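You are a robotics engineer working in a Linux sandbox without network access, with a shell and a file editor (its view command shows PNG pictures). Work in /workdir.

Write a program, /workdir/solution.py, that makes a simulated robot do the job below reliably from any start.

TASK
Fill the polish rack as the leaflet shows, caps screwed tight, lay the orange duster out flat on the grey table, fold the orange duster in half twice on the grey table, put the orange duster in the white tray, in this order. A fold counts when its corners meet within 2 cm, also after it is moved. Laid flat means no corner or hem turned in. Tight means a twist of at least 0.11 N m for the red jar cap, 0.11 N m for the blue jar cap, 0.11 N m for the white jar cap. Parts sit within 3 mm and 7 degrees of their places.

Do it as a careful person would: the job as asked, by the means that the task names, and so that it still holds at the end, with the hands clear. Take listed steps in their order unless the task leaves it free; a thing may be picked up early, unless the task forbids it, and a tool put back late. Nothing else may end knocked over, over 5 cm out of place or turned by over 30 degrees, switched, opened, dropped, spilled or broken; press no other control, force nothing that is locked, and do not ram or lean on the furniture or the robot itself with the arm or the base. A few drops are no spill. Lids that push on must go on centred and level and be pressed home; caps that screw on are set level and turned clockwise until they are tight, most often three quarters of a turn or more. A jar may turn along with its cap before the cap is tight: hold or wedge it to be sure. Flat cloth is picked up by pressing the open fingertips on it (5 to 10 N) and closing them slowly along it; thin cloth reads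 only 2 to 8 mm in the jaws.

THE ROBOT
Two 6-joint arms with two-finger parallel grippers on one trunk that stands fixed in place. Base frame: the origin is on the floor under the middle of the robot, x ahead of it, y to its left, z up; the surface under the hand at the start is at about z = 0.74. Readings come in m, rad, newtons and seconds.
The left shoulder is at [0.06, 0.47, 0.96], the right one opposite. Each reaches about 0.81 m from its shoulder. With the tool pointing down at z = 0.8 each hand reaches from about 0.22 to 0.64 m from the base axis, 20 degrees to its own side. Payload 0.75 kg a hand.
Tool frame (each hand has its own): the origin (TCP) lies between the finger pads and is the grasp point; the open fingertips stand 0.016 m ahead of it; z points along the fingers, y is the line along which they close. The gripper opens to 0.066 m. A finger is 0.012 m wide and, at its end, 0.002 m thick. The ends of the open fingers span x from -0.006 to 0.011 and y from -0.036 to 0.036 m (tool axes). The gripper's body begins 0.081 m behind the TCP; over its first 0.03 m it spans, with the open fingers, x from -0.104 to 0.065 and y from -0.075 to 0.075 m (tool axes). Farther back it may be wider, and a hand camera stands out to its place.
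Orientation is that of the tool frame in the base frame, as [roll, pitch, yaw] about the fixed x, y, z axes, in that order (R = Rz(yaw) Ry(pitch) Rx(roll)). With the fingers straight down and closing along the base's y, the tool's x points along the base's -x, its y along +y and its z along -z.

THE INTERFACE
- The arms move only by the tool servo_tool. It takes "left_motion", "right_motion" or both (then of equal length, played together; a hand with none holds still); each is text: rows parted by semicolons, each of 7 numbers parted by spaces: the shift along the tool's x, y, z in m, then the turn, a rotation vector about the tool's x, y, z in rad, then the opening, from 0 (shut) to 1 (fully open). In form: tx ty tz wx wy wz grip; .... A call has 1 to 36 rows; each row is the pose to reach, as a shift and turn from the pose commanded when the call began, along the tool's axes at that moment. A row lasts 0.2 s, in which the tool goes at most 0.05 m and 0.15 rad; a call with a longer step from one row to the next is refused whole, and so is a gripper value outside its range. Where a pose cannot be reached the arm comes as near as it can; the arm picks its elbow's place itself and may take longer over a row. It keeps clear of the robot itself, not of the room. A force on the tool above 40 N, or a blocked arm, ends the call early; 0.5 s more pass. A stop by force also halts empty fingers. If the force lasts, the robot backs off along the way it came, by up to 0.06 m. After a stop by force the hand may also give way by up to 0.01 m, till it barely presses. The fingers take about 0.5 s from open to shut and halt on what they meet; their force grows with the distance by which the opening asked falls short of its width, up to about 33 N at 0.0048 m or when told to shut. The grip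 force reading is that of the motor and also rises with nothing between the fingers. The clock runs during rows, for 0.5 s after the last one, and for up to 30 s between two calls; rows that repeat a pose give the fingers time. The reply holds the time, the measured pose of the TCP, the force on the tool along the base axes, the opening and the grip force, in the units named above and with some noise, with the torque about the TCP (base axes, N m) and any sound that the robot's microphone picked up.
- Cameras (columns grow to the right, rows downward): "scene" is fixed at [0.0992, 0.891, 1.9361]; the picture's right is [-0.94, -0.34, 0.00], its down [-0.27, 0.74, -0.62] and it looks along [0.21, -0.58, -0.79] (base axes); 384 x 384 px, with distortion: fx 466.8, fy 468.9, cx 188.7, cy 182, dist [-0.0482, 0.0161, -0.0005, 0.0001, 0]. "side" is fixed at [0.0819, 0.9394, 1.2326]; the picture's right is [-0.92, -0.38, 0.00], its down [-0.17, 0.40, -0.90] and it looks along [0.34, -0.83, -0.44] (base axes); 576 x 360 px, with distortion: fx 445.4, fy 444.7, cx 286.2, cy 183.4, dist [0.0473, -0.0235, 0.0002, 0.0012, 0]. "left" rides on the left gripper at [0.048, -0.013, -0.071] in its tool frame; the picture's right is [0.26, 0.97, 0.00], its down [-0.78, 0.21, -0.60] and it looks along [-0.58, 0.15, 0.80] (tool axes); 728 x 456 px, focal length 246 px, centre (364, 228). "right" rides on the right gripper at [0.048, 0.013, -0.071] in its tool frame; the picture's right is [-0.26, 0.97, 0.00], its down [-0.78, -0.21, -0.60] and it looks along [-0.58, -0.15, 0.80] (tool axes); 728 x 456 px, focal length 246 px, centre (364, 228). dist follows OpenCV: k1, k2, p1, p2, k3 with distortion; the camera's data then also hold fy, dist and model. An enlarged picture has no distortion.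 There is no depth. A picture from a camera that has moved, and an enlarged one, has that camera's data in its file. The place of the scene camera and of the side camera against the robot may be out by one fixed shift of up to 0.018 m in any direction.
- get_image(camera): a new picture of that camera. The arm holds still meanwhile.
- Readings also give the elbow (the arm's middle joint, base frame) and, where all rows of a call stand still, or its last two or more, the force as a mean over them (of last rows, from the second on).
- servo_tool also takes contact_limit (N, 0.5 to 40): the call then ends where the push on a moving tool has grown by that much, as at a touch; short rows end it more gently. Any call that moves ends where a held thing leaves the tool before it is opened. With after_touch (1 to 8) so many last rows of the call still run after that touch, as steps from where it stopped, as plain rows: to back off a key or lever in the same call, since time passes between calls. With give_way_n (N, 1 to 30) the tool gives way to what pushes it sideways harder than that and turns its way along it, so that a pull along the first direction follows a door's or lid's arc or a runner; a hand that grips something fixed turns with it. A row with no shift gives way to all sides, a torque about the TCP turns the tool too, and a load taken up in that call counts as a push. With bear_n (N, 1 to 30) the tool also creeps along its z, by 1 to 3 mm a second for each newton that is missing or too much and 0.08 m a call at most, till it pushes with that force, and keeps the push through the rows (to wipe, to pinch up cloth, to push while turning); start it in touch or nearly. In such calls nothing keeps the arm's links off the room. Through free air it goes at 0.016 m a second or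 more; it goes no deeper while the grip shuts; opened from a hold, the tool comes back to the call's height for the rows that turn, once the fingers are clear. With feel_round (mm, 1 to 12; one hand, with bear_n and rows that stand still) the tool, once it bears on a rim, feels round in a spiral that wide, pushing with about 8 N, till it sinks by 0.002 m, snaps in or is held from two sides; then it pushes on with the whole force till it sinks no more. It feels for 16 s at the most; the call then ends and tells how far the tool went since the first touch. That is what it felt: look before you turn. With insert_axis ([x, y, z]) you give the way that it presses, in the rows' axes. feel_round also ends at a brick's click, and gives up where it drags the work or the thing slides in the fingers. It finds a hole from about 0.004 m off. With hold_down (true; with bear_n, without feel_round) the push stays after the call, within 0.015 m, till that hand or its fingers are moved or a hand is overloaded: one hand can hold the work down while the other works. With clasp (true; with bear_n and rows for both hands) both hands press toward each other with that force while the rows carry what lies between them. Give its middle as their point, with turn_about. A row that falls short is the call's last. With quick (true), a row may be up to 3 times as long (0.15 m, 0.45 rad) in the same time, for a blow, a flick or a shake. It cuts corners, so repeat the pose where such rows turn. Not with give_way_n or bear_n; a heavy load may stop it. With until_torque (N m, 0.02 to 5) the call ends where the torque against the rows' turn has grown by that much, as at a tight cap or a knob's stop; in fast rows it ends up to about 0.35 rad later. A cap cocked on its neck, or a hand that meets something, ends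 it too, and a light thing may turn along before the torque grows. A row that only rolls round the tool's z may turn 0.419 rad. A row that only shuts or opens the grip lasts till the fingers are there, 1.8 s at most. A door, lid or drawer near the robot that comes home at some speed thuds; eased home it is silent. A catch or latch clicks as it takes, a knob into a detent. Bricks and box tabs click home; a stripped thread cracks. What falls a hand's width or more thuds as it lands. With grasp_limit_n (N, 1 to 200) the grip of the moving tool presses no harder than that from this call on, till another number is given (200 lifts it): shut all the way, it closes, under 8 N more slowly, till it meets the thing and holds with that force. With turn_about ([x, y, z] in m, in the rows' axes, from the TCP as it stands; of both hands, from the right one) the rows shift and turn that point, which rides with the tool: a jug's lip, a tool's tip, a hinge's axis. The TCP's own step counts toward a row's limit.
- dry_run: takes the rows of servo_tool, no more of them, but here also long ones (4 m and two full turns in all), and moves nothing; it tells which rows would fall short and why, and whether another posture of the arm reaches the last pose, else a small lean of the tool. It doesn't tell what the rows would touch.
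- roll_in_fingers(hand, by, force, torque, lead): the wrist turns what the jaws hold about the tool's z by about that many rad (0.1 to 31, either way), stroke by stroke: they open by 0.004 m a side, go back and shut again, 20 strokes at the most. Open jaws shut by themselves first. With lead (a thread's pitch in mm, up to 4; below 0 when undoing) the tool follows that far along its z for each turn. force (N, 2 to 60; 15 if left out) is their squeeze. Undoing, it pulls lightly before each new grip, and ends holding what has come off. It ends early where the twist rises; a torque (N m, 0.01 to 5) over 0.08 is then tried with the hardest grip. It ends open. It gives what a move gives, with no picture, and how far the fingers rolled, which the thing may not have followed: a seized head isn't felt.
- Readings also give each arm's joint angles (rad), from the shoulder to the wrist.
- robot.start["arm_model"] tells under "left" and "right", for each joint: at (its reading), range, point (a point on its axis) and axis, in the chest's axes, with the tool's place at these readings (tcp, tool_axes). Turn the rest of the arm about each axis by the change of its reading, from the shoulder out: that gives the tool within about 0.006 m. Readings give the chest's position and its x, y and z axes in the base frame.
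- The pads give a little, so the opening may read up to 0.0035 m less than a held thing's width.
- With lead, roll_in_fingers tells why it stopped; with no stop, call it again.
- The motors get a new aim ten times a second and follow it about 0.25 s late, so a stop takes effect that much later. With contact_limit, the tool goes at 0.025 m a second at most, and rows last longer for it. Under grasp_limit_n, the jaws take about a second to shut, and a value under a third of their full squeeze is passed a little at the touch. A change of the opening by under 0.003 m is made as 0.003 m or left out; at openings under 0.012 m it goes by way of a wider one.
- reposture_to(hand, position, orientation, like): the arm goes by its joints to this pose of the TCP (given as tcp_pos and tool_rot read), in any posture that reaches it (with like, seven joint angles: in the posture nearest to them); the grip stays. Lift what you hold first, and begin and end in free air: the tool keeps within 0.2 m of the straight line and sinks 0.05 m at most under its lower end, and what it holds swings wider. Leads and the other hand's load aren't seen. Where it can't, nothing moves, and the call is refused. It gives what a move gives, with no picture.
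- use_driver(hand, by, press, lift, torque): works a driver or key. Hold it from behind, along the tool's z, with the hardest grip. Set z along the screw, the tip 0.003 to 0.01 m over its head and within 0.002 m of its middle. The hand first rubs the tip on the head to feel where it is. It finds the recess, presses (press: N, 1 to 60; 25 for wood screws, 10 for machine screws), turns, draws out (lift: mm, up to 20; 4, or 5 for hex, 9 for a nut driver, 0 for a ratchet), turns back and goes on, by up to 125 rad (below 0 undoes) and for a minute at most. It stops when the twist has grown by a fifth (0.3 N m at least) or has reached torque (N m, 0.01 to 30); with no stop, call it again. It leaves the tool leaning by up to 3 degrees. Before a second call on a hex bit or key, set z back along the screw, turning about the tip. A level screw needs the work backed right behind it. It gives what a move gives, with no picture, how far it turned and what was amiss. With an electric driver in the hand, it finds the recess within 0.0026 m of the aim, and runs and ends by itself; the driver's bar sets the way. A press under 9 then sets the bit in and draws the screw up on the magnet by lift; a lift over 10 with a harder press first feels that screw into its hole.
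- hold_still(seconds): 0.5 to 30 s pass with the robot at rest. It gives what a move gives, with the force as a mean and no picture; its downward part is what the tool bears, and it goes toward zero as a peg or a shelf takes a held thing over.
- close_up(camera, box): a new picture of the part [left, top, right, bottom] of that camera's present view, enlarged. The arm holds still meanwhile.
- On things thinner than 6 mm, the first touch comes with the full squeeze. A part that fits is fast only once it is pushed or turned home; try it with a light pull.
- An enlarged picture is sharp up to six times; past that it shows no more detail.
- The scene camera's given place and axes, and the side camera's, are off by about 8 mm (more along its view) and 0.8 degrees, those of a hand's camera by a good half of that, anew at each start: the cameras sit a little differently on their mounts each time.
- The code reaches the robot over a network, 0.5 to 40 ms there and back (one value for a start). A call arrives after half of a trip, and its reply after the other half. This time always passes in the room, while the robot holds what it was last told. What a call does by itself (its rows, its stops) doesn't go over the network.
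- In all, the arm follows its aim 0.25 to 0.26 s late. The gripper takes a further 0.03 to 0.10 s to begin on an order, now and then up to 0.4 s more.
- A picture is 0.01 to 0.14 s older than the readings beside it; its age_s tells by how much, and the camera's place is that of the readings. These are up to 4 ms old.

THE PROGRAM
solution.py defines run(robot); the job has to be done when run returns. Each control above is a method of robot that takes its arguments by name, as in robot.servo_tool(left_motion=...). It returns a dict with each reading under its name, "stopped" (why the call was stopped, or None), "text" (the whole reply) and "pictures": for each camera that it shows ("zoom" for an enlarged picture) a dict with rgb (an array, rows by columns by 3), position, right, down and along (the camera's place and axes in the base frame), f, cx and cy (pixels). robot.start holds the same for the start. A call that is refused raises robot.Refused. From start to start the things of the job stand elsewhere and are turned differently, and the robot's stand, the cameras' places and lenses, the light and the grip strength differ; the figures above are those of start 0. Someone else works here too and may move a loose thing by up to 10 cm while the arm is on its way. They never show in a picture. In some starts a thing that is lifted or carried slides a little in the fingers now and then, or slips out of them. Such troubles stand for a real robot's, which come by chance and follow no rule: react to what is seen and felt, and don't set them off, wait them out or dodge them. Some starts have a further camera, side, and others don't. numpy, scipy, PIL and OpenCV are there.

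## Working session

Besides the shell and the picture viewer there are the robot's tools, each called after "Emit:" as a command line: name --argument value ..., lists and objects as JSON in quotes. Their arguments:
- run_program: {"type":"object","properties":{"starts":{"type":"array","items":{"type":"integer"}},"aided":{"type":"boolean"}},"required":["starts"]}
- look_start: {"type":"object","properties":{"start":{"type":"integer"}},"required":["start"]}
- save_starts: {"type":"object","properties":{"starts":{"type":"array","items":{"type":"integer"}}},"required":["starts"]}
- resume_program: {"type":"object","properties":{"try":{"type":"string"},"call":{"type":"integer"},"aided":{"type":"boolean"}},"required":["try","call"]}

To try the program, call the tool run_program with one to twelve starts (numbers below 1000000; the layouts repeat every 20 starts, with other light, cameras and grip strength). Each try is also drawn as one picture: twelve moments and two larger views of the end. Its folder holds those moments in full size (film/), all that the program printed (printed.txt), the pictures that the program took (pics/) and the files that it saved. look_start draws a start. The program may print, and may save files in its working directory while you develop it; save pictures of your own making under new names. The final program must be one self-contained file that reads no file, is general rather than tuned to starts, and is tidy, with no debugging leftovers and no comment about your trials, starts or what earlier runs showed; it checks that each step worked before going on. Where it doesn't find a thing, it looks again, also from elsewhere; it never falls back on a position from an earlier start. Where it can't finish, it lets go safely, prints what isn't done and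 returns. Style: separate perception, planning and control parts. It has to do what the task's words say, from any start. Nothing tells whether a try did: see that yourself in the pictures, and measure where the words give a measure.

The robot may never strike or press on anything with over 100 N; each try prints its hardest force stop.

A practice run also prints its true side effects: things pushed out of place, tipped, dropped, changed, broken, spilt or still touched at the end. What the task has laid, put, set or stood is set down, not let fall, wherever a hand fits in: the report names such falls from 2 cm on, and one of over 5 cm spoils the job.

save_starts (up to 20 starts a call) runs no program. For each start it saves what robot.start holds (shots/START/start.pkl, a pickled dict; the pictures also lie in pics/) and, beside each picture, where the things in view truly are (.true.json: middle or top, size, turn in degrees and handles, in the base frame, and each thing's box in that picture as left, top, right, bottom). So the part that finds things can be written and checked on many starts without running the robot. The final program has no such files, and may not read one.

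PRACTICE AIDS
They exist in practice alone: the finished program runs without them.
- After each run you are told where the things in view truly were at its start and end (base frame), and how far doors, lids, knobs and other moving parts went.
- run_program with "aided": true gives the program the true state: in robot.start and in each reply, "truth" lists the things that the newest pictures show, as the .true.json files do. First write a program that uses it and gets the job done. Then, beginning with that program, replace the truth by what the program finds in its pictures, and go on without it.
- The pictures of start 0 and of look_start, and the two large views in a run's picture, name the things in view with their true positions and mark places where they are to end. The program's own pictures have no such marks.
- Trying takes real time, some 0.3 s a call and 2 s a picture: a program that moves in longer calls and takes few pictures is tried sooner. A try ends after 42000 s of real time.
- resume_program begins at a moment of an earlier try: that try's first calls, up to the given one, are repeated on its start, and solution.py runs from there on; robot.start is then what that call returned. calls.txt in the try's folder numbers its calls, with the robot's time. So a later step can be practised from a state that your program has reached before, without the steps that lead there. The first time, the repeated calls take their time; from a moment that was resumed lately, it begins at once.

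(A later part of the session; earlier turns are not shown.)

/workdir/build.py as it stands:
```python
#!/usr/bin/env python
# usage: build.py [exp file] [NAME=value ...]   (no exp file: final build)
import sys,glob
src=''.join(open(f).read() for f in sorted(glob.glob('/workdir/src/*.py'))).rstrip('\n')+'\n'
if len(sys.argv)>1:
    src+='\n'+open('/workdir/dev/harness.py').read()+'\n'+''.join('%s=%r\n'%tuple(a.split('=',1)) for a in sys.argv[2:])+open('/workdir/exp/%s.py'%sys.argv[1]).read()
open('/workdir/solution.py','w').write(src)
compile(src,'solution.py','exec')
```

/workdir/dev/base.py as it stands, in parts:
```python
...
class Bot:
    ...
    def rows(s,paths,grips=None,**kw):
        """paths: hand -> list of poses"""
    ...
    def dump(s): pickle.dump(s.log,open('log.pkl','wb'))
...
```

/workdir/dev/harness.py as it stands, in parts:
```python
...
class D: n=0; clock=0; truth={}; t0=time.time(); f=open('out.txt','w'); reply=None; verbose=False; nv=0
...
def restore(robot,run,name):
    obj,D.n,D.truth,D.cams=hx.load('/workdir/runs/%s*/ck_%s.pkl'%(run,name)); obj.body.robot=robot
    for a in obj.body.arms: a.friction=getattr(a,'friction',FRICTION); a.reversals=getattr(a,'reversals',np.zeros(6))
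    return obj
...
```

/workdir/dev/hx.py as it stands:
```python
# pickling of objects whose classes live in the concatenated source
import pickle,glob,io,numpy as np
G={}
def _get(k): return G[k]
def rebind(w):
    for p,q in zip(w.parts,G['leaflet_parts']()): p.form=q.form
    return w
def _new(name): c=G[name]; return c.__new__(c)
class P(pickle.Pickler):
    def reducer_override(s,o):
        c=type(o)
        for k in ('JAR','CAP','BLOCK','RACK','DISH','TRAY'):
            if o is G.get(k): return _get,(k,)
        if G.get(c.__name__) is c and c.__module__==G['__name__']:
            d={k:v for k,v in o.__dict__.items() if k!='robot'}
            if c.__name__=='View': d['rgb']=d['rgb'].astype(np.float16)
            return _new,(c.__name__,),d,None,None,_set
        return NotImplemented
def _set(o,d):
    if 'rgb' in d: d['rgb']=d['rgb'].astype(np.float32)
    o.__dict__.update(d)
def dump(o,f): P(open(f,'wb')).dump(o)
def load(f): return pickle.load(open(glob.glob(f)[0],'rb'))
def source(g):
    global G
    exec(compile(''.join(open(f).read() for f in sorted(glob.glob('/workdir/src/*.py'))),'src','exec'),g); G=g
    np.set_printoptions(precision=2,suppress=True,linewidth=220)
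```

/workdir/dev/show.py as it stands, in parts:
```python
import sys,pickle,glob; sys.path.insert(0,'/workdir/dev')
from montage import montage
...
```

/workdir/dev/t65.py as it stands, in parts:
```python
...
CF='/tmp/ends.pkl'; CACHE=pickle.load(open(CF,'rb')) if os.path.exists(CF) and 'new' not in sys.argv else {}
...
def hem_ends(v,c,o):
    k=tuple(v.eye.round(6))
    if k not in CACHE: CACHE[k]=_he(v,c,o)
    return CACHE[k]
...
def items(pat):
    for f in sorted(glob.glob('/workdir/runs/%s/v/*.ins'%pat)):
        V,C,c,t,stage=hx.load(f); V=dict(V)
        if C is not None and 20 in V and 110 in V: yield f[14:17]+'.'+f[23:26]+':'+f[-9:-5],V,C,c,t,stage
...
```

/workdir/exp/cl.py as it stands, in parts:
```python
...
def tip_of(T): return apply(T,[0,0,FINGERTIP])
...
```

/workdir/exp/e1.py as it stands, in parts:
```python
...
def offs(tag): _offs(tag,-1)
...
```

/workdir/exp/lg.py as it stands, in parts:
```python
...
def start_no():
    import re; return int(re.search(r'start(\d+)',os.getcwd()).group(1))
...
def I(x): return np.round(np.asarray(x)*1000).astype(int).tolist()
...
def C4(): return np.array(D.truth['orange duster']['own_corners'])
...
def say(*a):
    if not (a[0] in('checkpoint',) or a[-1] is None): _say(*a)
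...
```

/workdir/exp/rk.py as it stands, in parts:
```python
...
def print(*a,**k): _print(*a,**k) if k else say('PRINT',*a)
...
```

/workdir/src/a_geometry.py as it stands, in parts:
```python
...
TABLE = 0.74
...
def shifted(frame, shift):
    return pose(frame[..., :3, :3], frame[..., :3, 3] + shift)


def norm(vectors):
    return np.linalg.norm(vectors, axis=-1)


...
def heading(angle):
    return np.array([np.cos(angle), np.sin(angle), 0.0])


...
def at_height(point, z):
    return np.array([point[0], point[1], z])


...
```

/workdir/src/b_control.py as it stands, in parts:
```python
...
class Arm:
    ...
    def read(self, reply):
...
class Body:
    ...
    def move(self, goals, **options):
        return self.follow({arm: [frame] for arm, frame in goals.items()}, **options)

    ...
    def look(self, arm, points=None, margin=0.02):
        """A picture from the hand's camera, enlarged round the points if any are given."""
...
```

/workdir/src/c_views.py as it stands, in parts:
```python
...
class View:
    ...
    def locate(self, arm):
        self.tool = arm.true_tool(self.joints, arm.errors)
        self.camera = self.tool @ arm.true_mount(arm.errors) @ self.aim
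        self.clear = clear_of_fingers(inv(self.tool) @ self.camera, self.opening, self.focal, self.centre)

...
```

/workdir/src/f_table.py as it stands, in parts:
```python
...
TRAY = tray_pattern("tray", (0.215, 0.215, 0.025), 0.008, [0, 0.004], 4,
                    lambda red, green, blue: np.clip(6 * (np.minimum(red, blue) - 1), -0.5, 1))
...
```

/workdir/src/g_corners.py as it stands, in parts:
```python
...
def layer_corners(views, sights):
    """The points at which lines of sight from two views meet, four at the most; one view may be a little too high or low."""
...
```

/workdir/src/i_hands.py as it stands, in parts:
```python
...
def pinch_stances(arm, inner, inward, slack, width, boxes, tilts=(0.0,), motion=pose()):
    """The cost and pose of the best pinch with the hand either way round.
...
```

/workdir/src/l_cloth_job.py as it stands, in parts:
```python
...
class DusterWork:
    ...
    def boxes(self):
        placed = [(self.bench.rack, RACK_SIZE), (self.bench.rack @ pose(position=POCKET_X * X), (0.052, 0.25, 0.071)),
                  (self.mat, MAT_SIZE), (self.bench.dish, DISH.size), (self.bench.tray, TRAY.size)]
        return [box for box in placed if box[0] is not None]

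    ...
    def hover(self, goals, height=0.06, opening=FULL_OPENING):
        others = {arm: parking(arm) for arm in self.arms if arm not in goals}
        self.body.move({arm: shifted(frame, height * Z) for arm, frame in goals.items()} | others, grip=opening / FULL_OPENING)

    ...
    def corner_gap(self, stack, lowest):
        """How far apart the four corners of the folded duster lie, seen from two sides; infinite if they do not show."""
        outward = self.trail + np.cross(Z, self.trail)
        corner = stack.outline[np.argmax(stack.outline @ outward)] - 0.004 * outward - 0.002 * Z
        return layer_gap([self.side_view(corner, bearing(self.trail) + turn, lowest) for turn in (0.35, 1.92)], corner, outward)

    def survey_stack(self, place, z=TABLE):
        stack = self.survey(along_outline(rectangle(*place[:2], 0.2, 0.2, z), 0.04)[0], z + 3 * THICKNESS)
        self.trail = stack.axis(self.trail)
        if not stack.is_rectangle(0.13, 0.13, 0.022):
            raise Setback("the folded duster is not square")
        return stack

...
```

```bash
cd /workdir && ls runs/116_start606/v | sed 's/.*\.//' | sort | uniq -c; cat > dev/t70.py <<'E'
import sys; sys.path.insert(0,'/workdir/dev'); from t52 import *
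R=[r for r in rows(sys.argv[1]) if 'f2' in r]
for r in R:
    bad=[k for k in('shove','tow') if 'gap_'+k in r and abs(r['gap_'+k]-1000*offs(r[k])[2])>2.5]
    if bad or offs(r['shove'])[2]>.025:
        s='%s %d %s L%s R%s %s'%(r['start'],r['shove']['n'],r['par'],I(r['L']),I(r['R']),r['pinch_f2'])
        for k in('f2','shove','tow'):
            if k in r: o=offs(r[k]); s+=' |%s /%s z%s M%s g%.0f'%(I(o[0]),I(o[1]),I(o[3]),I(o[2]),r.get('gap_'+k,0))
        print(s.replace('  ',' '))
import itertools
for a,b in itertools.product((.15,.25),(2,5)):
    S=[r for r in R if r['par']==[a,b]]; m=lambda k:np.array([1000*offs(r[k])[2] if k in r else 30 for r in S]); T=[r for r in S if 'tow' in r]
    print(a,b,len(S),'L',I(np.median([r['L'] for r in S],0)),'R',I(np.median([r['R'] for r in S],0)),'f2',np.percentile(m('f2'),[25,50,75]).round(),'table',np.percentile(m('shove'),[25,50,75]).round(),'tray',np.percentile(m('tow'),[25,50,75]).round(),'pass',np.mean((m('shove')<19.3)&(m('tow')<19)).round(2),'tray offs',I(np.median([offs(r['tow'])[0] for r in T],0)),'/',I(np.median([offs(r['tow'])[1] for r in T],0)))
E
python dev/t70.py 116
```

```text
     84 png
600 1141 [0.25, 5.0] L 10 10  0 R 11  7  7 [11.0] | 9 12 -13 / 11  5 -33 z 0 15 24 M 49 g0 | 7 11 -13 / 11  5 -32 z 0 15 23 M 48 g49
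604 1430 [0.25, 2.0] L 6  9  7 R 7  8  6 [11.5] | 8  9 -15 / 5  1 -16 z 6 13 27 M 32 g0 | 10 12 -11 / 4 -1 -16 z 6 13 25 M 28 g29
606 730 [0.15, 5.0] L 37 19 17 R 4  7 11 [8.3] | 17 22  3 / 31 25 24 z 10 16 28 M 36 g0 | 19 24  6 / 29 22 19 z 11 16 29 M 34 g20 | 4  9 -8 / 3 -2 -6 z 6 10 21 M 17 g18
606 1005 [0.25, 2.0] L 16  4 -3 R 7  4  2 [8.8] | 2  3 -20 / 17 15  0 z -1 17 17 M 28 g0 | 0  3 -19 / 16 13 -2 z 0 18 18 M 26 g27
606 1456 [0.25, 2.0] L 8 19  1 R 17 15 -1 [9.9] | 19 13 -29 / 7 20  5 z 0 12 17 M 48 g0 | 18 12 -23 / 7 20  2 z 0 11 17 M 41 g28
608 596 [0.15, 5.0] L 23 20  9 R 10  6 -3 [7.2] | 18 21  9 / 24 24 15 z 7 32 28 M 32 g0 | 19 24 12 / 21 20 12 z 5 32 29 M 31 g21 | 6 11 -2 / 1 -3 -14 z 5 22 20 M 17 g17
608 1165 [0.25, 2.0] L 5 19  0 R 20 23  2 [6.1] | 17 17  1 / 7  4 -24 z 0 18 18 M 35 g0 | 17 20  5 / 8  4 -26 z 0 18 18 M 36 g36
609 563 [0.25, 5.0] L 26 18  8 R 8  5 -1 [9.2] | 18 19  2 / 27 27 25 z 7 25 27 M 33 g0 | 19 21  3 / 23 22 20 z 10 27 28 M 30 g24
611 1276 [0.15, 2.0] L 1 10  4 R 13 10 10 [8.2] | 11 15  7 / 1  2 -7 z 3  8 21 M 15 g0 | 11 15  7 / 0  1 -6 z 3  8 22 M 16 g15 | 14 19 11 /-16 -15 -22 z 4  8 20 M 24 g99
613 1329 [0.25, 5.0] L 9  8  5 R 15  6  1 [6.7] | 8 15 -1 / 9  0 -13 z 5 18 26 M 23 g0 | 10 16 -1 / 9 -1 -15 z 5 18 28 M 26 g25
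614 1012 [0.25, 5.0] L-13 15  0 R 8 18  4 [7.2] | 17  0  2 /-13  7  3 z 0 16 21 M 26 g0 | 18  2  4 /-14  6  1 z 0 16 21 M 25 g27
617 787 [0.15, 2.0] L 11  5  1 R 6  8  1 [7.6] | 5  4 -10 / 11 18 15 z 3 14 26 M 19 g0 | 5  5 -10 / 10 16 14 z 3 14 28 M 17 g19 | 5  7 -11 / 4  8 11 z 5 16 26 M 18 g22
617 1158 [0.25, 5.0] L 2 17 15 R 24 19  0 [6.0] | 18 13  4 / 4  7 -19 z 4 13 19 M 27 g0 | 18 14  6 / 3  7 -21 z 4 13 19 M 28 g30
619 755 [0.25, 2.0] L 28 25 15 R 11 10 -1 [8.0] | 26 29 15 / 27 28 26 z 12 24 27 M 40 g0 | 26 32 16 / 25 25 23 z 12 23 26 M 40 g15 | 9 12 -1 / 1  1 -3 z 6 18 19 M 14 g14
619 1183 [0.25, 2.0] L 7  4 12 R 6  4 11 [6.7] | 4 15 -1 / 7 13 10 z 5 10 25 M 20 g0 | 4 15  1 / 7 14 11 z 5  9 25 M 21 g19 | 5 16  0 / 3 15  5 z 5  9 26 M 22 g19
619 1602 [0.25, 2.0] L 3 20  8 R 22 22  0 [8.0] | 20 14 11 / 4 12 -2 z 4 11 19 M 21 g0 | 19 14 12 / 3 13 -4 z 4 11 18 M 20 g16 | 22 18 18 /-10  1 -23 z 3 11 17 M 29 g25
619 1801 [0.15, 2.0] L 24 18  1 R 10  2  4 [12.2] | 18 24  3 / 26 29 22 z 2 23 27 M 38 g0 | 19 25  4 / 25 26 21 z 3 23 28 M 36 g23 | 2  8 -9 / 3 -1 -3 z 5 17 20 M 17 g18
0.15 2 23 L   9   5   2 R   8   4   4 f2 [17. 18. 19.] table [17. 17. 19.] tray [18. 19. 22.] pass 0.39 tray offs   6  10  -7 /   3   0  -2
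0.15 5 11 L   8   5   6 R   8   5   4 f2 [16. 17. 21.] table [16. 17. 20.] tray [17. 17. 19.] pass 0.55 tray offs   6  10  -6 /   2  -3  -9
0.25 2 17 L   8   8   5 R   9   5   2 f2 [17. 20. 28.] table [17. 20. 26.] tray [18. 20. 29.] pass 0.24 tray offs   9  12  -5 /   2   0  -3
0.25 5 21 L   9   7   5 R   8   6   5 f2 [17. 18. 21.] table [16. 18. 23.] tray [18. 21. 30.] pass 0.43 tray offs   8  12  -6 /   2  -1  -6
```

```bash
cd /workdir && ls runs/116_start619/ck_staged* runs/116_start608/ck_staged* | xargs -n1 basename | tr '\n' ' '; cat > exp/z2.py <<'E'
exec(open('/workdir/exp/lg.py').read())
def main(robot):
    import glob
    n=start_no(); name=sorted((f.split('ck_')[1][:-4] for f in glob.glob('/workdir/runs/116_start%d/ck_staged*'%n)),key=lambda s:abs(int(s[6:])-{619:760,608:600,606:735}[n]))[0]
    w=restore(robot,'116_start%d'%n,name); D.order=w.order; D.stage='shove'
    w.corner_gap(w.sp,.35)
E
./build.py z2
```

```text
ls: cannot access 'runs/116_start619/ck_staged*': No such file or directory
ls: cannot access 'runs/116_start608/ck_staged*': No such file or directory
basename: missing operand
Try 'basename --help' for more information.
```

```bash
cd /workdir && ls -la runs/116_start608/ | awk '{print $5,$9}' | tr '\n' ' '; du -sh runs/116_start608 runs/111_start540; ls runs/111_start540 | wc -l; ls runs/111_start540/v | wc -l; find runs/116_start608 -type f | wc -l;  find runs/116_start619 -type f | wc -l; ls runs/116_start619 runs/116_start609| grep flat | tr '\n' ' '; python dev/t52.py 111 | awk '{print}' | grep -E " L ?(2[0-9]|3[0-9]) " | cut -c1-170
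```

```text
  4096 . 12288 .. 43945 calls.txt 1073116 ck_flat1117.pkl 1073096 ck_flat1347.pkl 1073116 ck_flat1545.pkl 1073115 ck_flat1725.pkl 1072904 ck_flat536.pkl 1073115 ck_flat726.pkl 1073116 ck_flat923.pkl 1074390 ck_part107.pkl 1074377 ck_part139.pkl 1074382 ck_part168.pkl 1074406 ck_part223.pkl 1074393 ck_part276.pkl 1074398 ck_part333.pkl 1074403 ck_part359.pkl 1072875 ck_part73.pkl 1072770 ck_sp1005.pkl 1072751 ck_sp1175.pkl 1072769 ck_sp1430.pkl 1072770 ck_sp1640.pkl 1072547 ck_sp462.pkl 1072769 ck_sp633.pkl 1072769 ck_sp810.pkl 1087478 film.png 346151 moves.txt 13816 out.txt 0 printed.txt 10294 rec.txt 139675 solution.py 4096 v 33M	runs/116_start608
1.3G	runs/111_start540
39
543
110
112
ck_flat1231.pkl ck_flat1627.pkl ck_flat505.pkl ck_flat659.pkl ck_flat925.pkl ck_flat1137.pkl ck_flat1369.pkl ck_flat1556.pkl ck_flat1755.pkl ck_flat544.pkl ck_flat707.pkl ck_flat919.pkl 540 720 0.1 0.1 0.096 1 sh 1 n269 [7.0, 7.8] L 22 19  4 R 12  3  1 skip f2
554 932 0.1 0.3 0.096 0.5 sh -2 n268 [4.2, 4.0] L 21  0  3 R 10 -6  3 | -1  4 -19 / 21 22 12 M 25 tray was not f
```

```bash
cd /workdir && mkdir -p data && cat > exp/z2.py <<'E'
exec(open('/workdir/exp/lg.py').read())
def main(robot):
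    n=start_no(); w=restore(robot,'116_start%d'%n,'flat%d'%{619:707,608:536,609:505}[n]); D.order=w.order; D.stage='shove'
    for a in w.arms: a.read(robot.start); a.grip=1.; a.lag=np.zeros(6)
    r=[json.loads(l) for l in open('/workdir/runs/116_start%d/rec.txt'%n)]; r=[x for x in r if 'shove' in x and x['shove']['n']>D.n][0]
    w.bench.tray=w.bench.locate(TRAY,w.bench.tray[:3,3]); w.trail=heading(np.pi/2-.1)
    w.corner_gap(w.survey_stack(np.array(r['shove']['centre'])),.35)
E
./build.py z2; sync
```

```text
(no output)
```

Emit:
resume_program --try "116_start608" --call 596 --aided true

```text
start 608: the program ran to its end; ended at 1061 s after 19 calls; force stops 0; side effects: wash tub was pushed out of place; picture: runs/117_start608/film.png
truly, at the start (base frame, m): coarse compound jar middle [0.435, 0.398, 0.773], turned -90.0 degrees; fine compound jar middle [0.435, 0.336, 0.773], turned -90.0 degrees; finish compound jar middle [0.447, 0.494, 0.773], turned -64.0 degrees; rough sanding block middle [0.4, 0.243, 0.774], turned -90.0 degrees; smooth sanding block middle [0.4, 0.289, 0.774], turned -90.0 degrees; red jar cap middle [0.365, 0.336, 0.753], turned 90.0 degrees; blue jar cap middle [0.319, 0.5, 0.751], turned 70.0 degrees; white jar cap middle [0.379, 0.425, 0.753], turned 113.0 degrees; orange duster middle [0.38, -0.173, 0.764], its own corners [[0.394, -0.155, 0.747], [0.452, -0.235, 0.75], [0.43, -0.139, 0.789], [0.29, -0.061, 0.782]], 32% lying open; grey table top [0.598, 0.045, 0.74], turned -90.0 degrees; linen tray top [0.65, -0.311, 0.744], turned -96.0 degrees; hard rubber board middle [0.46, 0.355, 0.743], turned -90.0 degrees; blue dish middle [0.408, -0.18, 0.755], turned -91.0 degrees; beech polish rack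 middle [0.53, 0.355, 0.759], turned -90.0 degrees
truly, at the end (base frame, m): coarse compound jar middle [0.533, 0.449, 0.783], turned -92.0 degrees; fine compound jar middle [0.534, 0.389, 0.783], turned -92.0 degrees; finish compound jar middle [0.534, 0.329, 0.783], turned -92.0 degrees; rough sanding block middle [0.534, 0.281, 0.784], turned -89.0 degrees; smooth sanding block middle [0.535, 0.241, 0.784], turned -90.0 degrees; red jar cap middle [0.533, 0.449, 0.806], turned -76.0 degrees; blue jar cap middle [0.534, 0.389, 0.806], turned 101.0 degrees; white jar cap middle [0.534, 0.329, 0.806], turned -70.0 degrees; orange duster middle [0.553, -0.043, 0.752], its own corners [[0.5, 0.031, 0.747], [0.495, 0.03, 0.774], [0.506, 0.021, 0.771], [0.516, 0.007, 0.742]], 28% lying open; grey table top [0.598, 0.045, 0.74], turned -90.0 degrees; linen tray top [0.616, -0.309, 0.744], turned -96.0 degrees; blue dish middle [0.38, -0.308, 0.755], turned -90.0 degrees; hard rubber board middle [0.46, 0.354, 0.743], turned -90.0 degrees; white tray middle [0.616, -0.309, 0.752], turned -96.0 degrees; beech polish rack middle [0.529, 0.353, 0.759], turned -90.0 degrees; polish leaflet middle [0.825, 0.045, 0.873], turned -90.0 degrees
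```

```bash
cd /workdir; cat runs/117*/out.txt | cut -c1-200; python dev/t65.py '117*' True
```

```text
[546 1045s/1263] survey ('shove', 'a0.26', 'out', [19, 24, 12], 'side', [21, 20, 12], 'z', [5, 32, 29], 'MAX', 31)
[555 1061s/1274] GAP shove 20.3 true 31.1
shove 4 1 31:-10.8(117.608:0555)
1
```

View /workdir/view/m.png

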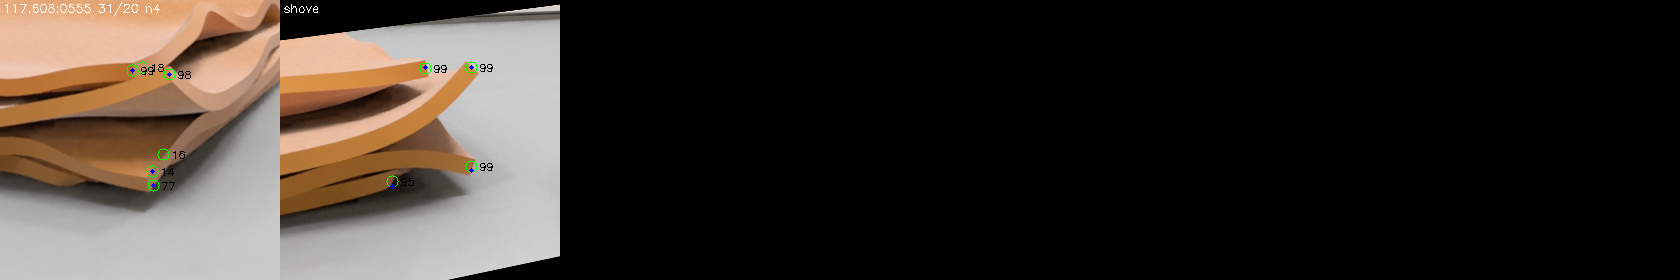

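```bash
cd /workdir && cat > dev/t71.py <<'E'
exec(open('/workdir/dev/t65.py').read().split("\nif __name__")[0])
out={'shove':[],'tow':[]}
for name,V,C,c,t,stage in items(sys.argv[1]):
    vs=[V[20],V[110]]; o=t+np.cross(Z,t); S=[hem_ends(v,c,o) for v in vs]; P=layer_corners(vs,S)
    f=lambda l:'%d,%d'%tuple(10*np.r_[np.sort(l)[::-1],0,0,0,0,0][3:5])
    out[stage].append('n%d z%.0f %s|%s'%(len(P),1000*(P[:,2].min()-TABLE),f(S[0][1]),f(S[1][1])))
for k in out: print(k,'; '.join(sorted(out[k])))
pickle.dump(CACHE,open(CF,'wb'))
E
python dev/t71.py '11[0-9]*'
```

```text
shove n3 z1 0,0|9,5; n3 z10 0,0|9,0; n3 z11 7,2|0,0; n3 z2 2,2|9,0; n3 z3 2,2|9,5; n3 z3 9,0|7,1; n3 z4 8,2|2,1; n3 z5 0,0|9,0; n3 z5 0,0|9,6; n3 z6 0,0|6,1; n3 z6 1,0|9,4; n3 z7 0,0|9,8; n3 z7 1,0|9,5; n3 z7 2,1|9,1; n3 z7 3,1|9,0; n4 z0 7,0|9,0; n4 z1 4,2|9,0; n4 z1 7,1|7,0; n4 z1 9,0|9,0; n4 z2 3,1|9,4; n4 z2 6,6|7,2; n4 z2 7,5|9,3; n4 z2 8,0|9,4; n4 z2 9,0|9,0; n4 z2 9,0|9,2; n4 z2 9,2|9,6; n4 z3 1,1|9,0; n4 z3 4,1|7,2; n4 z3 6,0|9,0; n4 z3 8,3|9,3; n4 z3 9,0|9,0; n4 z3 9,4|9,3; n4 z3 9,8|9,7; n4 z4 8,0|8,2; n4 z4 9,4|4,0; n4 z7 4,2|3,0
tow n2 z17 7,0|0,0; n2 z19 5,0|0,0; n2 z22 3,0|2,0; n2 z23 4,3|3,1; n2 z24 6,0|0,0; n3 z12 9,1|1,0; n3 z13 5,0|4,0; n3 z13 8,0|5,2; n3 z17 3,0|0,0; n3 z17 8,0|1,0; n3 z5 7,1|0,0; n3 z7 7,0|0,0; n3 z7 9,8|1,0; n4 z13 5,0|7,3; n4 z7 7,1|2,0; n4 z7 9,3|2,2; n4 z8 9,2|3,2
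```

```bash
cd /workdir; cat > dev/t72.py <<'E'
import sys; sys.path.insert(0,'/workdir/dev'); from t52 import *
R=[r for r in rows(sys.argv[1]) if 'tow' in r and offs(r['tow'])[2]<.0195 and offs(r['shove'])[2]<.0195]
for k in('f2','shove','tow'):
    C=np.array([r[k]['C'] for r in R])*1000; print(k,len(C),'z',np.percentile(C[:,1:,2]-C[:,:1,2],[10,50,90],axis=0).T.round().tolist())
    print('   3D',{(i+1,j+1):np.percentile(np.linalg.norm(C[:,i]-C[:,j],axis=1),[10,50,90]).round().tolist() for i in range(4) for j in range(i+1,4)})
E
python dev/t72.py 116; cat shots/0/pics/*scene*.true.json 2>/dev/null | python -c "
import sys,json
d=json.load(sys.stdin)
for t in (d if isinstance(d,list) else d.get('things',d)):
    if 'duster' in str(t): print(t)" | cut -c1-900
```

```text
f2 33 z [[0.0, 4.0, 7.0], [9.0, 13.0, 20.0], [19.0, 22.0, 26.0]]
   3D {(1, 2): [10.0, 12.0, 15.0], (1, 3): [15.0, 19.0, 24.0], (1, 4): [20.0, 24.0, 28.0], (2, 3): [7.0, 11.0, 17.0], (2, 4): [20.0, 23.0, 27.0], (3, 4): [15.0, 19.0, 22.0]}
shove 33 z [[0.0, 4.0, 7.0], [9.0, 13.0, 20.0], [18.0, 22.0, 27.0]]
   3D {(1, 2): [10.0, 12.0, 15.0], (1, 3): [15.0, 19.0, 23.0], (1, 4): [20.0, 24.0, 27.0], (2, 3): [7.0, 11.0, 17.0], (2, 4): [19.0, 23.0, 28.0], (3, 4): [16.0, 18.0, 22.0]}
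tow 33 z [[3.0, 5.0, 7.0], [10.0, 13.0, 20.0], [18.0, 22.0, 26.0]]
   3D {(1, 2): [8.0, 9.0, 11.0], (1, 3): [16.0, 18.0, 23.0], (1, 4): [21.0, 23.0, 28.0], (2, 3): [7.0, 11.0, 16.0], (2, 4): [19.0, 22.0, 26.0], (3, 4): [17.0, 20.0, 22.0]}
{'name': 'orange duster', 'centre': [0.37, -0.2, 0.764], 'corners': [[0.269, -0.097, 0.782], [0.384, -0.305, 0.781], [0.447, -0.255, 0.75], [0.323, -0.104, 0.747]], 'top_z': 0.805, 'own_corners': [[0.382, -0.18, 0.747], [0.447, -0.255, 0.75], [0.416, -0.161, 0.789], [0.269, -0.097, 0.782]], 'lies_open': 0.31, 'box': [222, 107, 255, 158]}
```

```bash
cd /workdir && cat > exp/z3.py <<'E'
exec(open('/workdir/exp/lg.py').read())
def d3(): C=C4()[D.order]; return '3D',round(1000*norm(C[:,None]-C).max())
def pat(w,place,closing,width,z):
    arm=w.right; opts=pinch_stances(arm,at_height(place,z),closing,0,0,w.boxes()[:3]); g=min(opts,key=lambda o:o[0])[1]
    w.hover({arm:g},TABLE+.06-z,width); w.body.move({arm:shifted(g,(TABLE+.03-z)*Z)},speed=.08,rest=1); f0=arm.force[2]
    w.body.move({arm:g},speed=.03,rest=3,pressing=True); r=(round(arm.force[2]-f0),I(tip_of(arm.tool)[2]-TABLE))
    w.body.move({arm:shifted(g,(TABLE+.07-z)*Z)},speed=.06,rest=2); w.body.look(arm); say('pat',r,offs(),d3())
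def main(robot):
    n=start_no()
    if n==432: w=restore(robot,'101_start432','staged229'); D.order=w.order; D.stage='shove'; st=w.sp
    else:
        w=restore(robot,'116_start%d'%n,'flat%d'%{608:536,600:464}[n]); D.order=w.order; D.stage='shove'
        for a in w.arms: a.read(robot.start); a.grip=1.; a.lag=np.zeros(6)
        r=[json.loads(l) for l in open('/workdir/runs/116_start%d/rec.txt'%n)]; r=[x for x in r if 'shove' in x and x['shove']['n']>D.n][0]
        w.bench.tray=w.bench.locate(TRAY,w.bench.tray[:3,3]); w.trail=heading(np.pi/2-.1); st=w.survey_stack(np.array(r['shove']['centre']))
    say(offs(),d3()); w.corner_gap(st,.35)
    t=w.trail; o=np.cross(Z,t); c=st.outline[np.argmax(st.outline@(t+o))]
    for a,b,cl,wd,z in eval(PATS): pat(w,c-a*t-b*o,t if cl=='t' else o,wd,TABLE+z)
    w.corner_gap(st,.35)
E
./build.py z3 'PATS=[(.05,.045,"t",.04,.006),(.045,.025,"t",.045,.006),(.02,.05,"o",.045,.006),(.04,.115,"t",.045,.006),(.045,.028,"t",.045,-.004),(.02,.028,"t",.0,-.004)]'; sync
```

```text
(no output)
```

Emit:
resume_program --try "101_start432" --call 229 --aided true

```text
refused: try: one of 116_start611, 116_start614, 116_start613, 116_start609, 116_start600, 116_start604, 116_start617, 116_start603, 116_start608, 116_start619, 116_start606, 117_start608
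```

Emit:
resume_program --try "116_start608" --call 596 --aided true

```text
start 608: the program ran to its end; ended at 1061 s after 19 calls; force stops 0; side effects: wash tub was pushed out of place; picture: runs/118_start608/film.png
truly, at the start (base frame, m): coarse compound jar middle [0.435, 0.398, 0.773], turned -90.0 degrees; fine compound jar middle [0.435, 0.336, 0.773], turned -90.0 degrees; finish compound jar middle [0.447, 0.494, 0.773], turned -64.0 degrees; rough sanding block middle [0.4, 0.243, 0.774], turned -90.0 degrees; smooth sanding block middle [0.4, 0.289, 0.774], turned -90.0 degrees; red jar cap middle [0.365, 0.336, 0.753], turned 90.0 degrees; blue jar cap middle [0.319, 0.5, 0.751], turned 70.0 degrees; white jar cap middle [0.379, 0.425, 0.753], turned 113.0 degrees; orange duster middle [0.38, -0.173, 0.764], its own corners [[0.394, -0.155, 0.747], [0.452, -0.235, 0.75], [0.43, -0.139, 0.789], [0.29, -0.061, 0.782]], 32% lying open; grey table top [0.598, 0.045, 0.74], turned -90.0 degrees; linen tray top [0.65, -0.311, 0.744], turned -96.0 degrees; hard rubber board middle [0.46, 0.355, 0.743], turned -90.0 degrees; blue dish middle [0.408, -0.18, 0.755], turned -91.0 degrees; beech polish rack middle [0.53, 0.355, 0.759], turned -90.0 degrees
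truly, at the end (base frame, m): coarse compound jar middle [0.533, 0.449, 0.783], turned -92.0 degrees; fine compound jar middle [0.534, 0.389, 0.783], turned -92.0 degrees; finish compound jar middle [0.534, 0.329, 0.783], turned -92.0 degrees; rough sanding block middle [0.534, 0.281, 0.784], turned -89.0 degrees; smooth sanding block middle [0.535, 0.241, 0.784], turned -90.0 degrees; red jar cap middle [0.533, 0.449, 0.806], turned -76.0 degrees; blue jar cap middle [0.534, 0.389, 0.806], turned 101.0 degrees; white jar cap middle [0.534, 0.329, 0.806], turned -70.0 degrees; orange duster middle [0.553, -0.043, 0.752], its own corners [[0.5, 0.031, 0.747], [0.495, 0.03, 0.774], [0.506, 0.021, 0.771], [0.516, 0.007, 0.742]], 28% lying open; grey table top [0.598, 0.045, 0.74], turned -90.0 degrees; linen tray top [0.616, -0.309, 0.744], turned -96.0 degrees; blue dish middle [0.38, -0.308, 0.755], turned -90.0 degrees; hard rubber board middle [0.46, 0.354, 0.743], turned -90.0 degrees; white tray middle [0.616, -0.309, 0.752], turned -96.0 degrees; beech polish rack middle [0.529, 0.353, 0.759], turned -90.0 degrees; polish leaflet middle [0.825, 0.045, 0.873], turned -90.0 degrees
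```

```bash
cd /workdir; cat runs/11[89]*/out.txt | tr -d "',()" | cut -c1-200; python dev/t65.py '11[89]*' True
```

```text
[546 1045s/16] survey shove a0.26 out [19 24 12] side [21 20 12] z [5 32 29] MAX 31
[546 1045s/16] out [19 24 12] side [21 20 12] z [5 32 29] MAX 31 3D 45
[555 1061s/27] GAP shove 20.7 true 31.1
[555 1061s/27] EXC Setbackthe right hand cannot pinch at [ 0.5 -0.   0.8] [main 2576 pat 2562 pinch_stances 1526]
shove 4 1 31:-10.5(118.608:0555)
1
```

View /workdir/view/m.png

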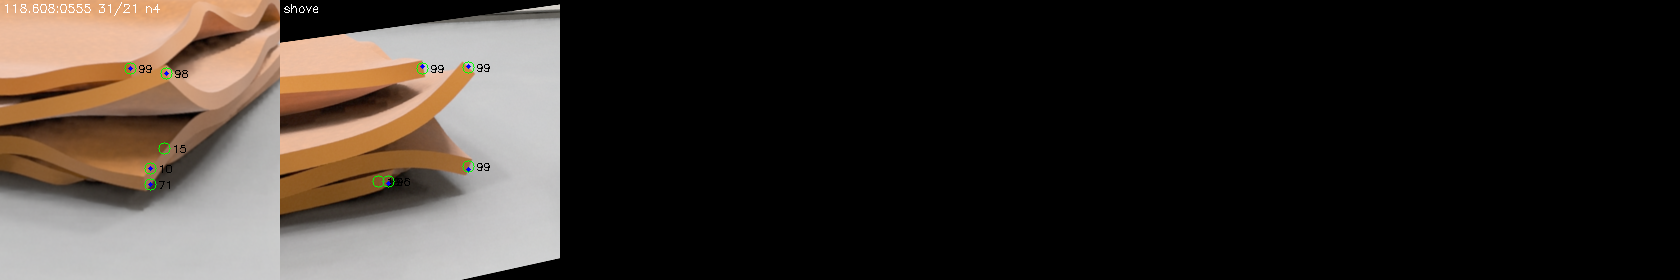

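```bash
cd /workdir && ls && wc -l src/*.py && cat src/g_corners.py
```

```text
build.py
data
dev
exp
l.sh
lc.sh
o.sh
pics
runs
shots
solution.py
src
start0
view
   134 src/a_geometry.py
   282 src/b_control.py
   289 src/c_views.py
    76 src/d_rack.py
   157 src/e_parts.py
    51 src/f_table.py
   141 src/g_cloth.py
    75 src/g_corners.py
    75 src/h_plan.py
   123 src/i_grips.py
   141 src/i_hands.py
   116 src/i_ways.py
    90 src/j_job.py
   287 src/k_rack_job.py
   424 src/l_cloth_job.py
    18 src/m_run.py
  2479 total
def edge_support(field, angle, *stretches):
    """How well an edge runs from each pixel at an angle, anticlockwise from the right, in the weakest of some stretches."""
    way, supports = np.array([np.cos(angle), -np.sin(angle)]), []
    agreement = field @ line_vectors(way[None])[0].astype(np.float32)
    for near, far in stretches:
        line = 20 + np.linspace(near, far, 24)[:, None] * way
        columns, rows = np.maximum(1 - np.abs(line.T[..., None] - np.arange(41)), 0)
        supports.append(cv2.filter2D(agreement, -1, rows.T @ columns / len(line)))
    return np.min(supports, axis=0)


def band_ends(colours, seen):
    """The right ends of hems in a picture of 0.25 mm pixels, and how likely each is to be real.

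    A hem shows as a band, more strongly coloured than the cloth's faces, whose lower edge meets its end at an angle.
    """
    shades = np.log(cv2.GaussianBlur(colours, (0, 0), 0.8) + 0.05)
    slopes = cv2.Sobel(shades, -1, 1, 0) + 1j * cv2.Sobel(shades, -1, 0, 1)
    power = (np.abs(slopes) ** 2).mean(axis=2)
    lines = 2 * (slopes ** 2).mean(axis=2) / (power + cv2.dilate(power, np.ones((3, 3))) + 0.013)
    field = np.dstack([lines.real, lines.imag]).astype(np.float32)
    ends = {a: edge_support(field, np.radians(a), (2.5, 6), (6, 10), (8, 13)) - ((a - 92) / 90) ** 2 for a in range(60, 131, 10)}
    lower = {b: edge_support(field, np.radians(b), (3, 9), (9, 17)) + 0.1 for b in range(140, 231, 10)}
    angles = [(a, b) for a in ends for b in lower if 70 <= b - a <= 120]
    fits = np.array([0.8 * np.minimum(ends[a], lower[b]) + 0.1 * (ends[a] + lower[b]) for a, b in angles])
    fit = fits.max(axis=0) * cv2.erode(seen.astype(np.uint8), np.ones((21, 21)), borderValue=0)
    found = []
    for row, column in zip(*np.nonzero((fit == cv2.dilate(fit, np.ones((9, 9)))) & (fit > 0.35))):
        a, b = np.radians(angles[fits[:, row, column].argmax()])
        axes = np.array([[np.cos(b), -np.sin(b)], [np.cos(a), -np.sin(a)]])
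        band, above, below, beyond = (pixels(shades, np.mgrid[u:u + length, v:v + height].T @ axes + [column + 0.5, row + 0.5]).mean(axis=(0, 1))
                                      for u, length, v, height in ((4, 18, 4, 8), (4, 16, 19, 4), (2, 14, -6, 4), (-6, 4, 3, 9)))
        evidence = 10 * fit[row, column] + (12 * band - 2 * above - 5 * beyond) @ [1, 0, -1] + 1.3 * np.tanh((band - below).sum()) - 16.5
        if evidence > -3 and orangeness(np.exp(band) - 0.05, 1) > 0:
            found.append([*([column, row] + 8 * axes[1]), 1 / (1 + np.exp(-evidence))])
    found = np.reshape(found, (-1, 3))
    return found[:, :2], found[:, 2]


def hem_ends(view, corner, outward):
    """The lines of sight to the ends of the hems that face the camera at a corner of the folded duster, and their likelihoods."""
    across = unit(np.cross(Z, view.eye - corner))
    axes = 0.00025 * np.array([across * np.sign(across @ outward), -Z])
    origin = corner - [160, 160] @ axes
    points = origin + np.mgrid[:280, :280].T @ axes
    places, likelihoods = band_ends((view.colours(points) / view.white()).astype(np.float32), view.sees(points))
    return origin + places @ axes - view.eye, likelihoods


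def layer_corners(views, sights):
    """The points at which lines of sight from two views meet, four at the most; one view may be a little too high or low."""
    (rays_a, likely_a), (rays_b, likely_b), (eye_a, eye_b) = *sights, (view.eye for view in views)
    crossing = np.cross(rays_a[:, None], rays_b)[..., 2:]
    on_a = eye_a + rays_a[:, None] * np.cross(eye_b - eye_a, rays_b)[:, 2:] / crossing
    on_b = eye_b + rays_b * np.cross(eye_b - eye_a, rays_a)[:, None, 2:] / crossing
    best = 0.0, np.zeros((0, 3))
    for offset in np.arange(-0.005, 0.0051, 0.0005):
        merits = np.sqrt(np.outer(likely_a, likely_b)) / (1 + (((on_a - on_b)[..., 2] - offset) / 0.0015) ** 4)
        pairs = sorted(zip(*linear_sum_assignment(merits, maximize=True)), key=lambda pair: -merits[pair])[:4]
        total = sum(merits[pair] for pair in pairs) - (offset / 0.008) ** 2
        if total > best[0]:
            best = total, np.reshape([on_a[pair] for pair in pairs if merits[pair] > 0.2], (-1, 3))
    return best[1]


def layer_gap(views, corner, outward):
    """The greatest level distance between the corners of the folded duster's layers; infinite unless three of them show."""
    sights = [hem_ends(view, corner, outward) for view in views]
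    corners = layer_corners(views, sights)
    if len(corners) < 3:
        return np.inf
    groups = [corners] + [rays[likelihoods > 0.6] for rays, likelihoods in sights]
    return max(norm((points[:, None] - points)[..., :2]).max(initial=0) for points in groups)
```

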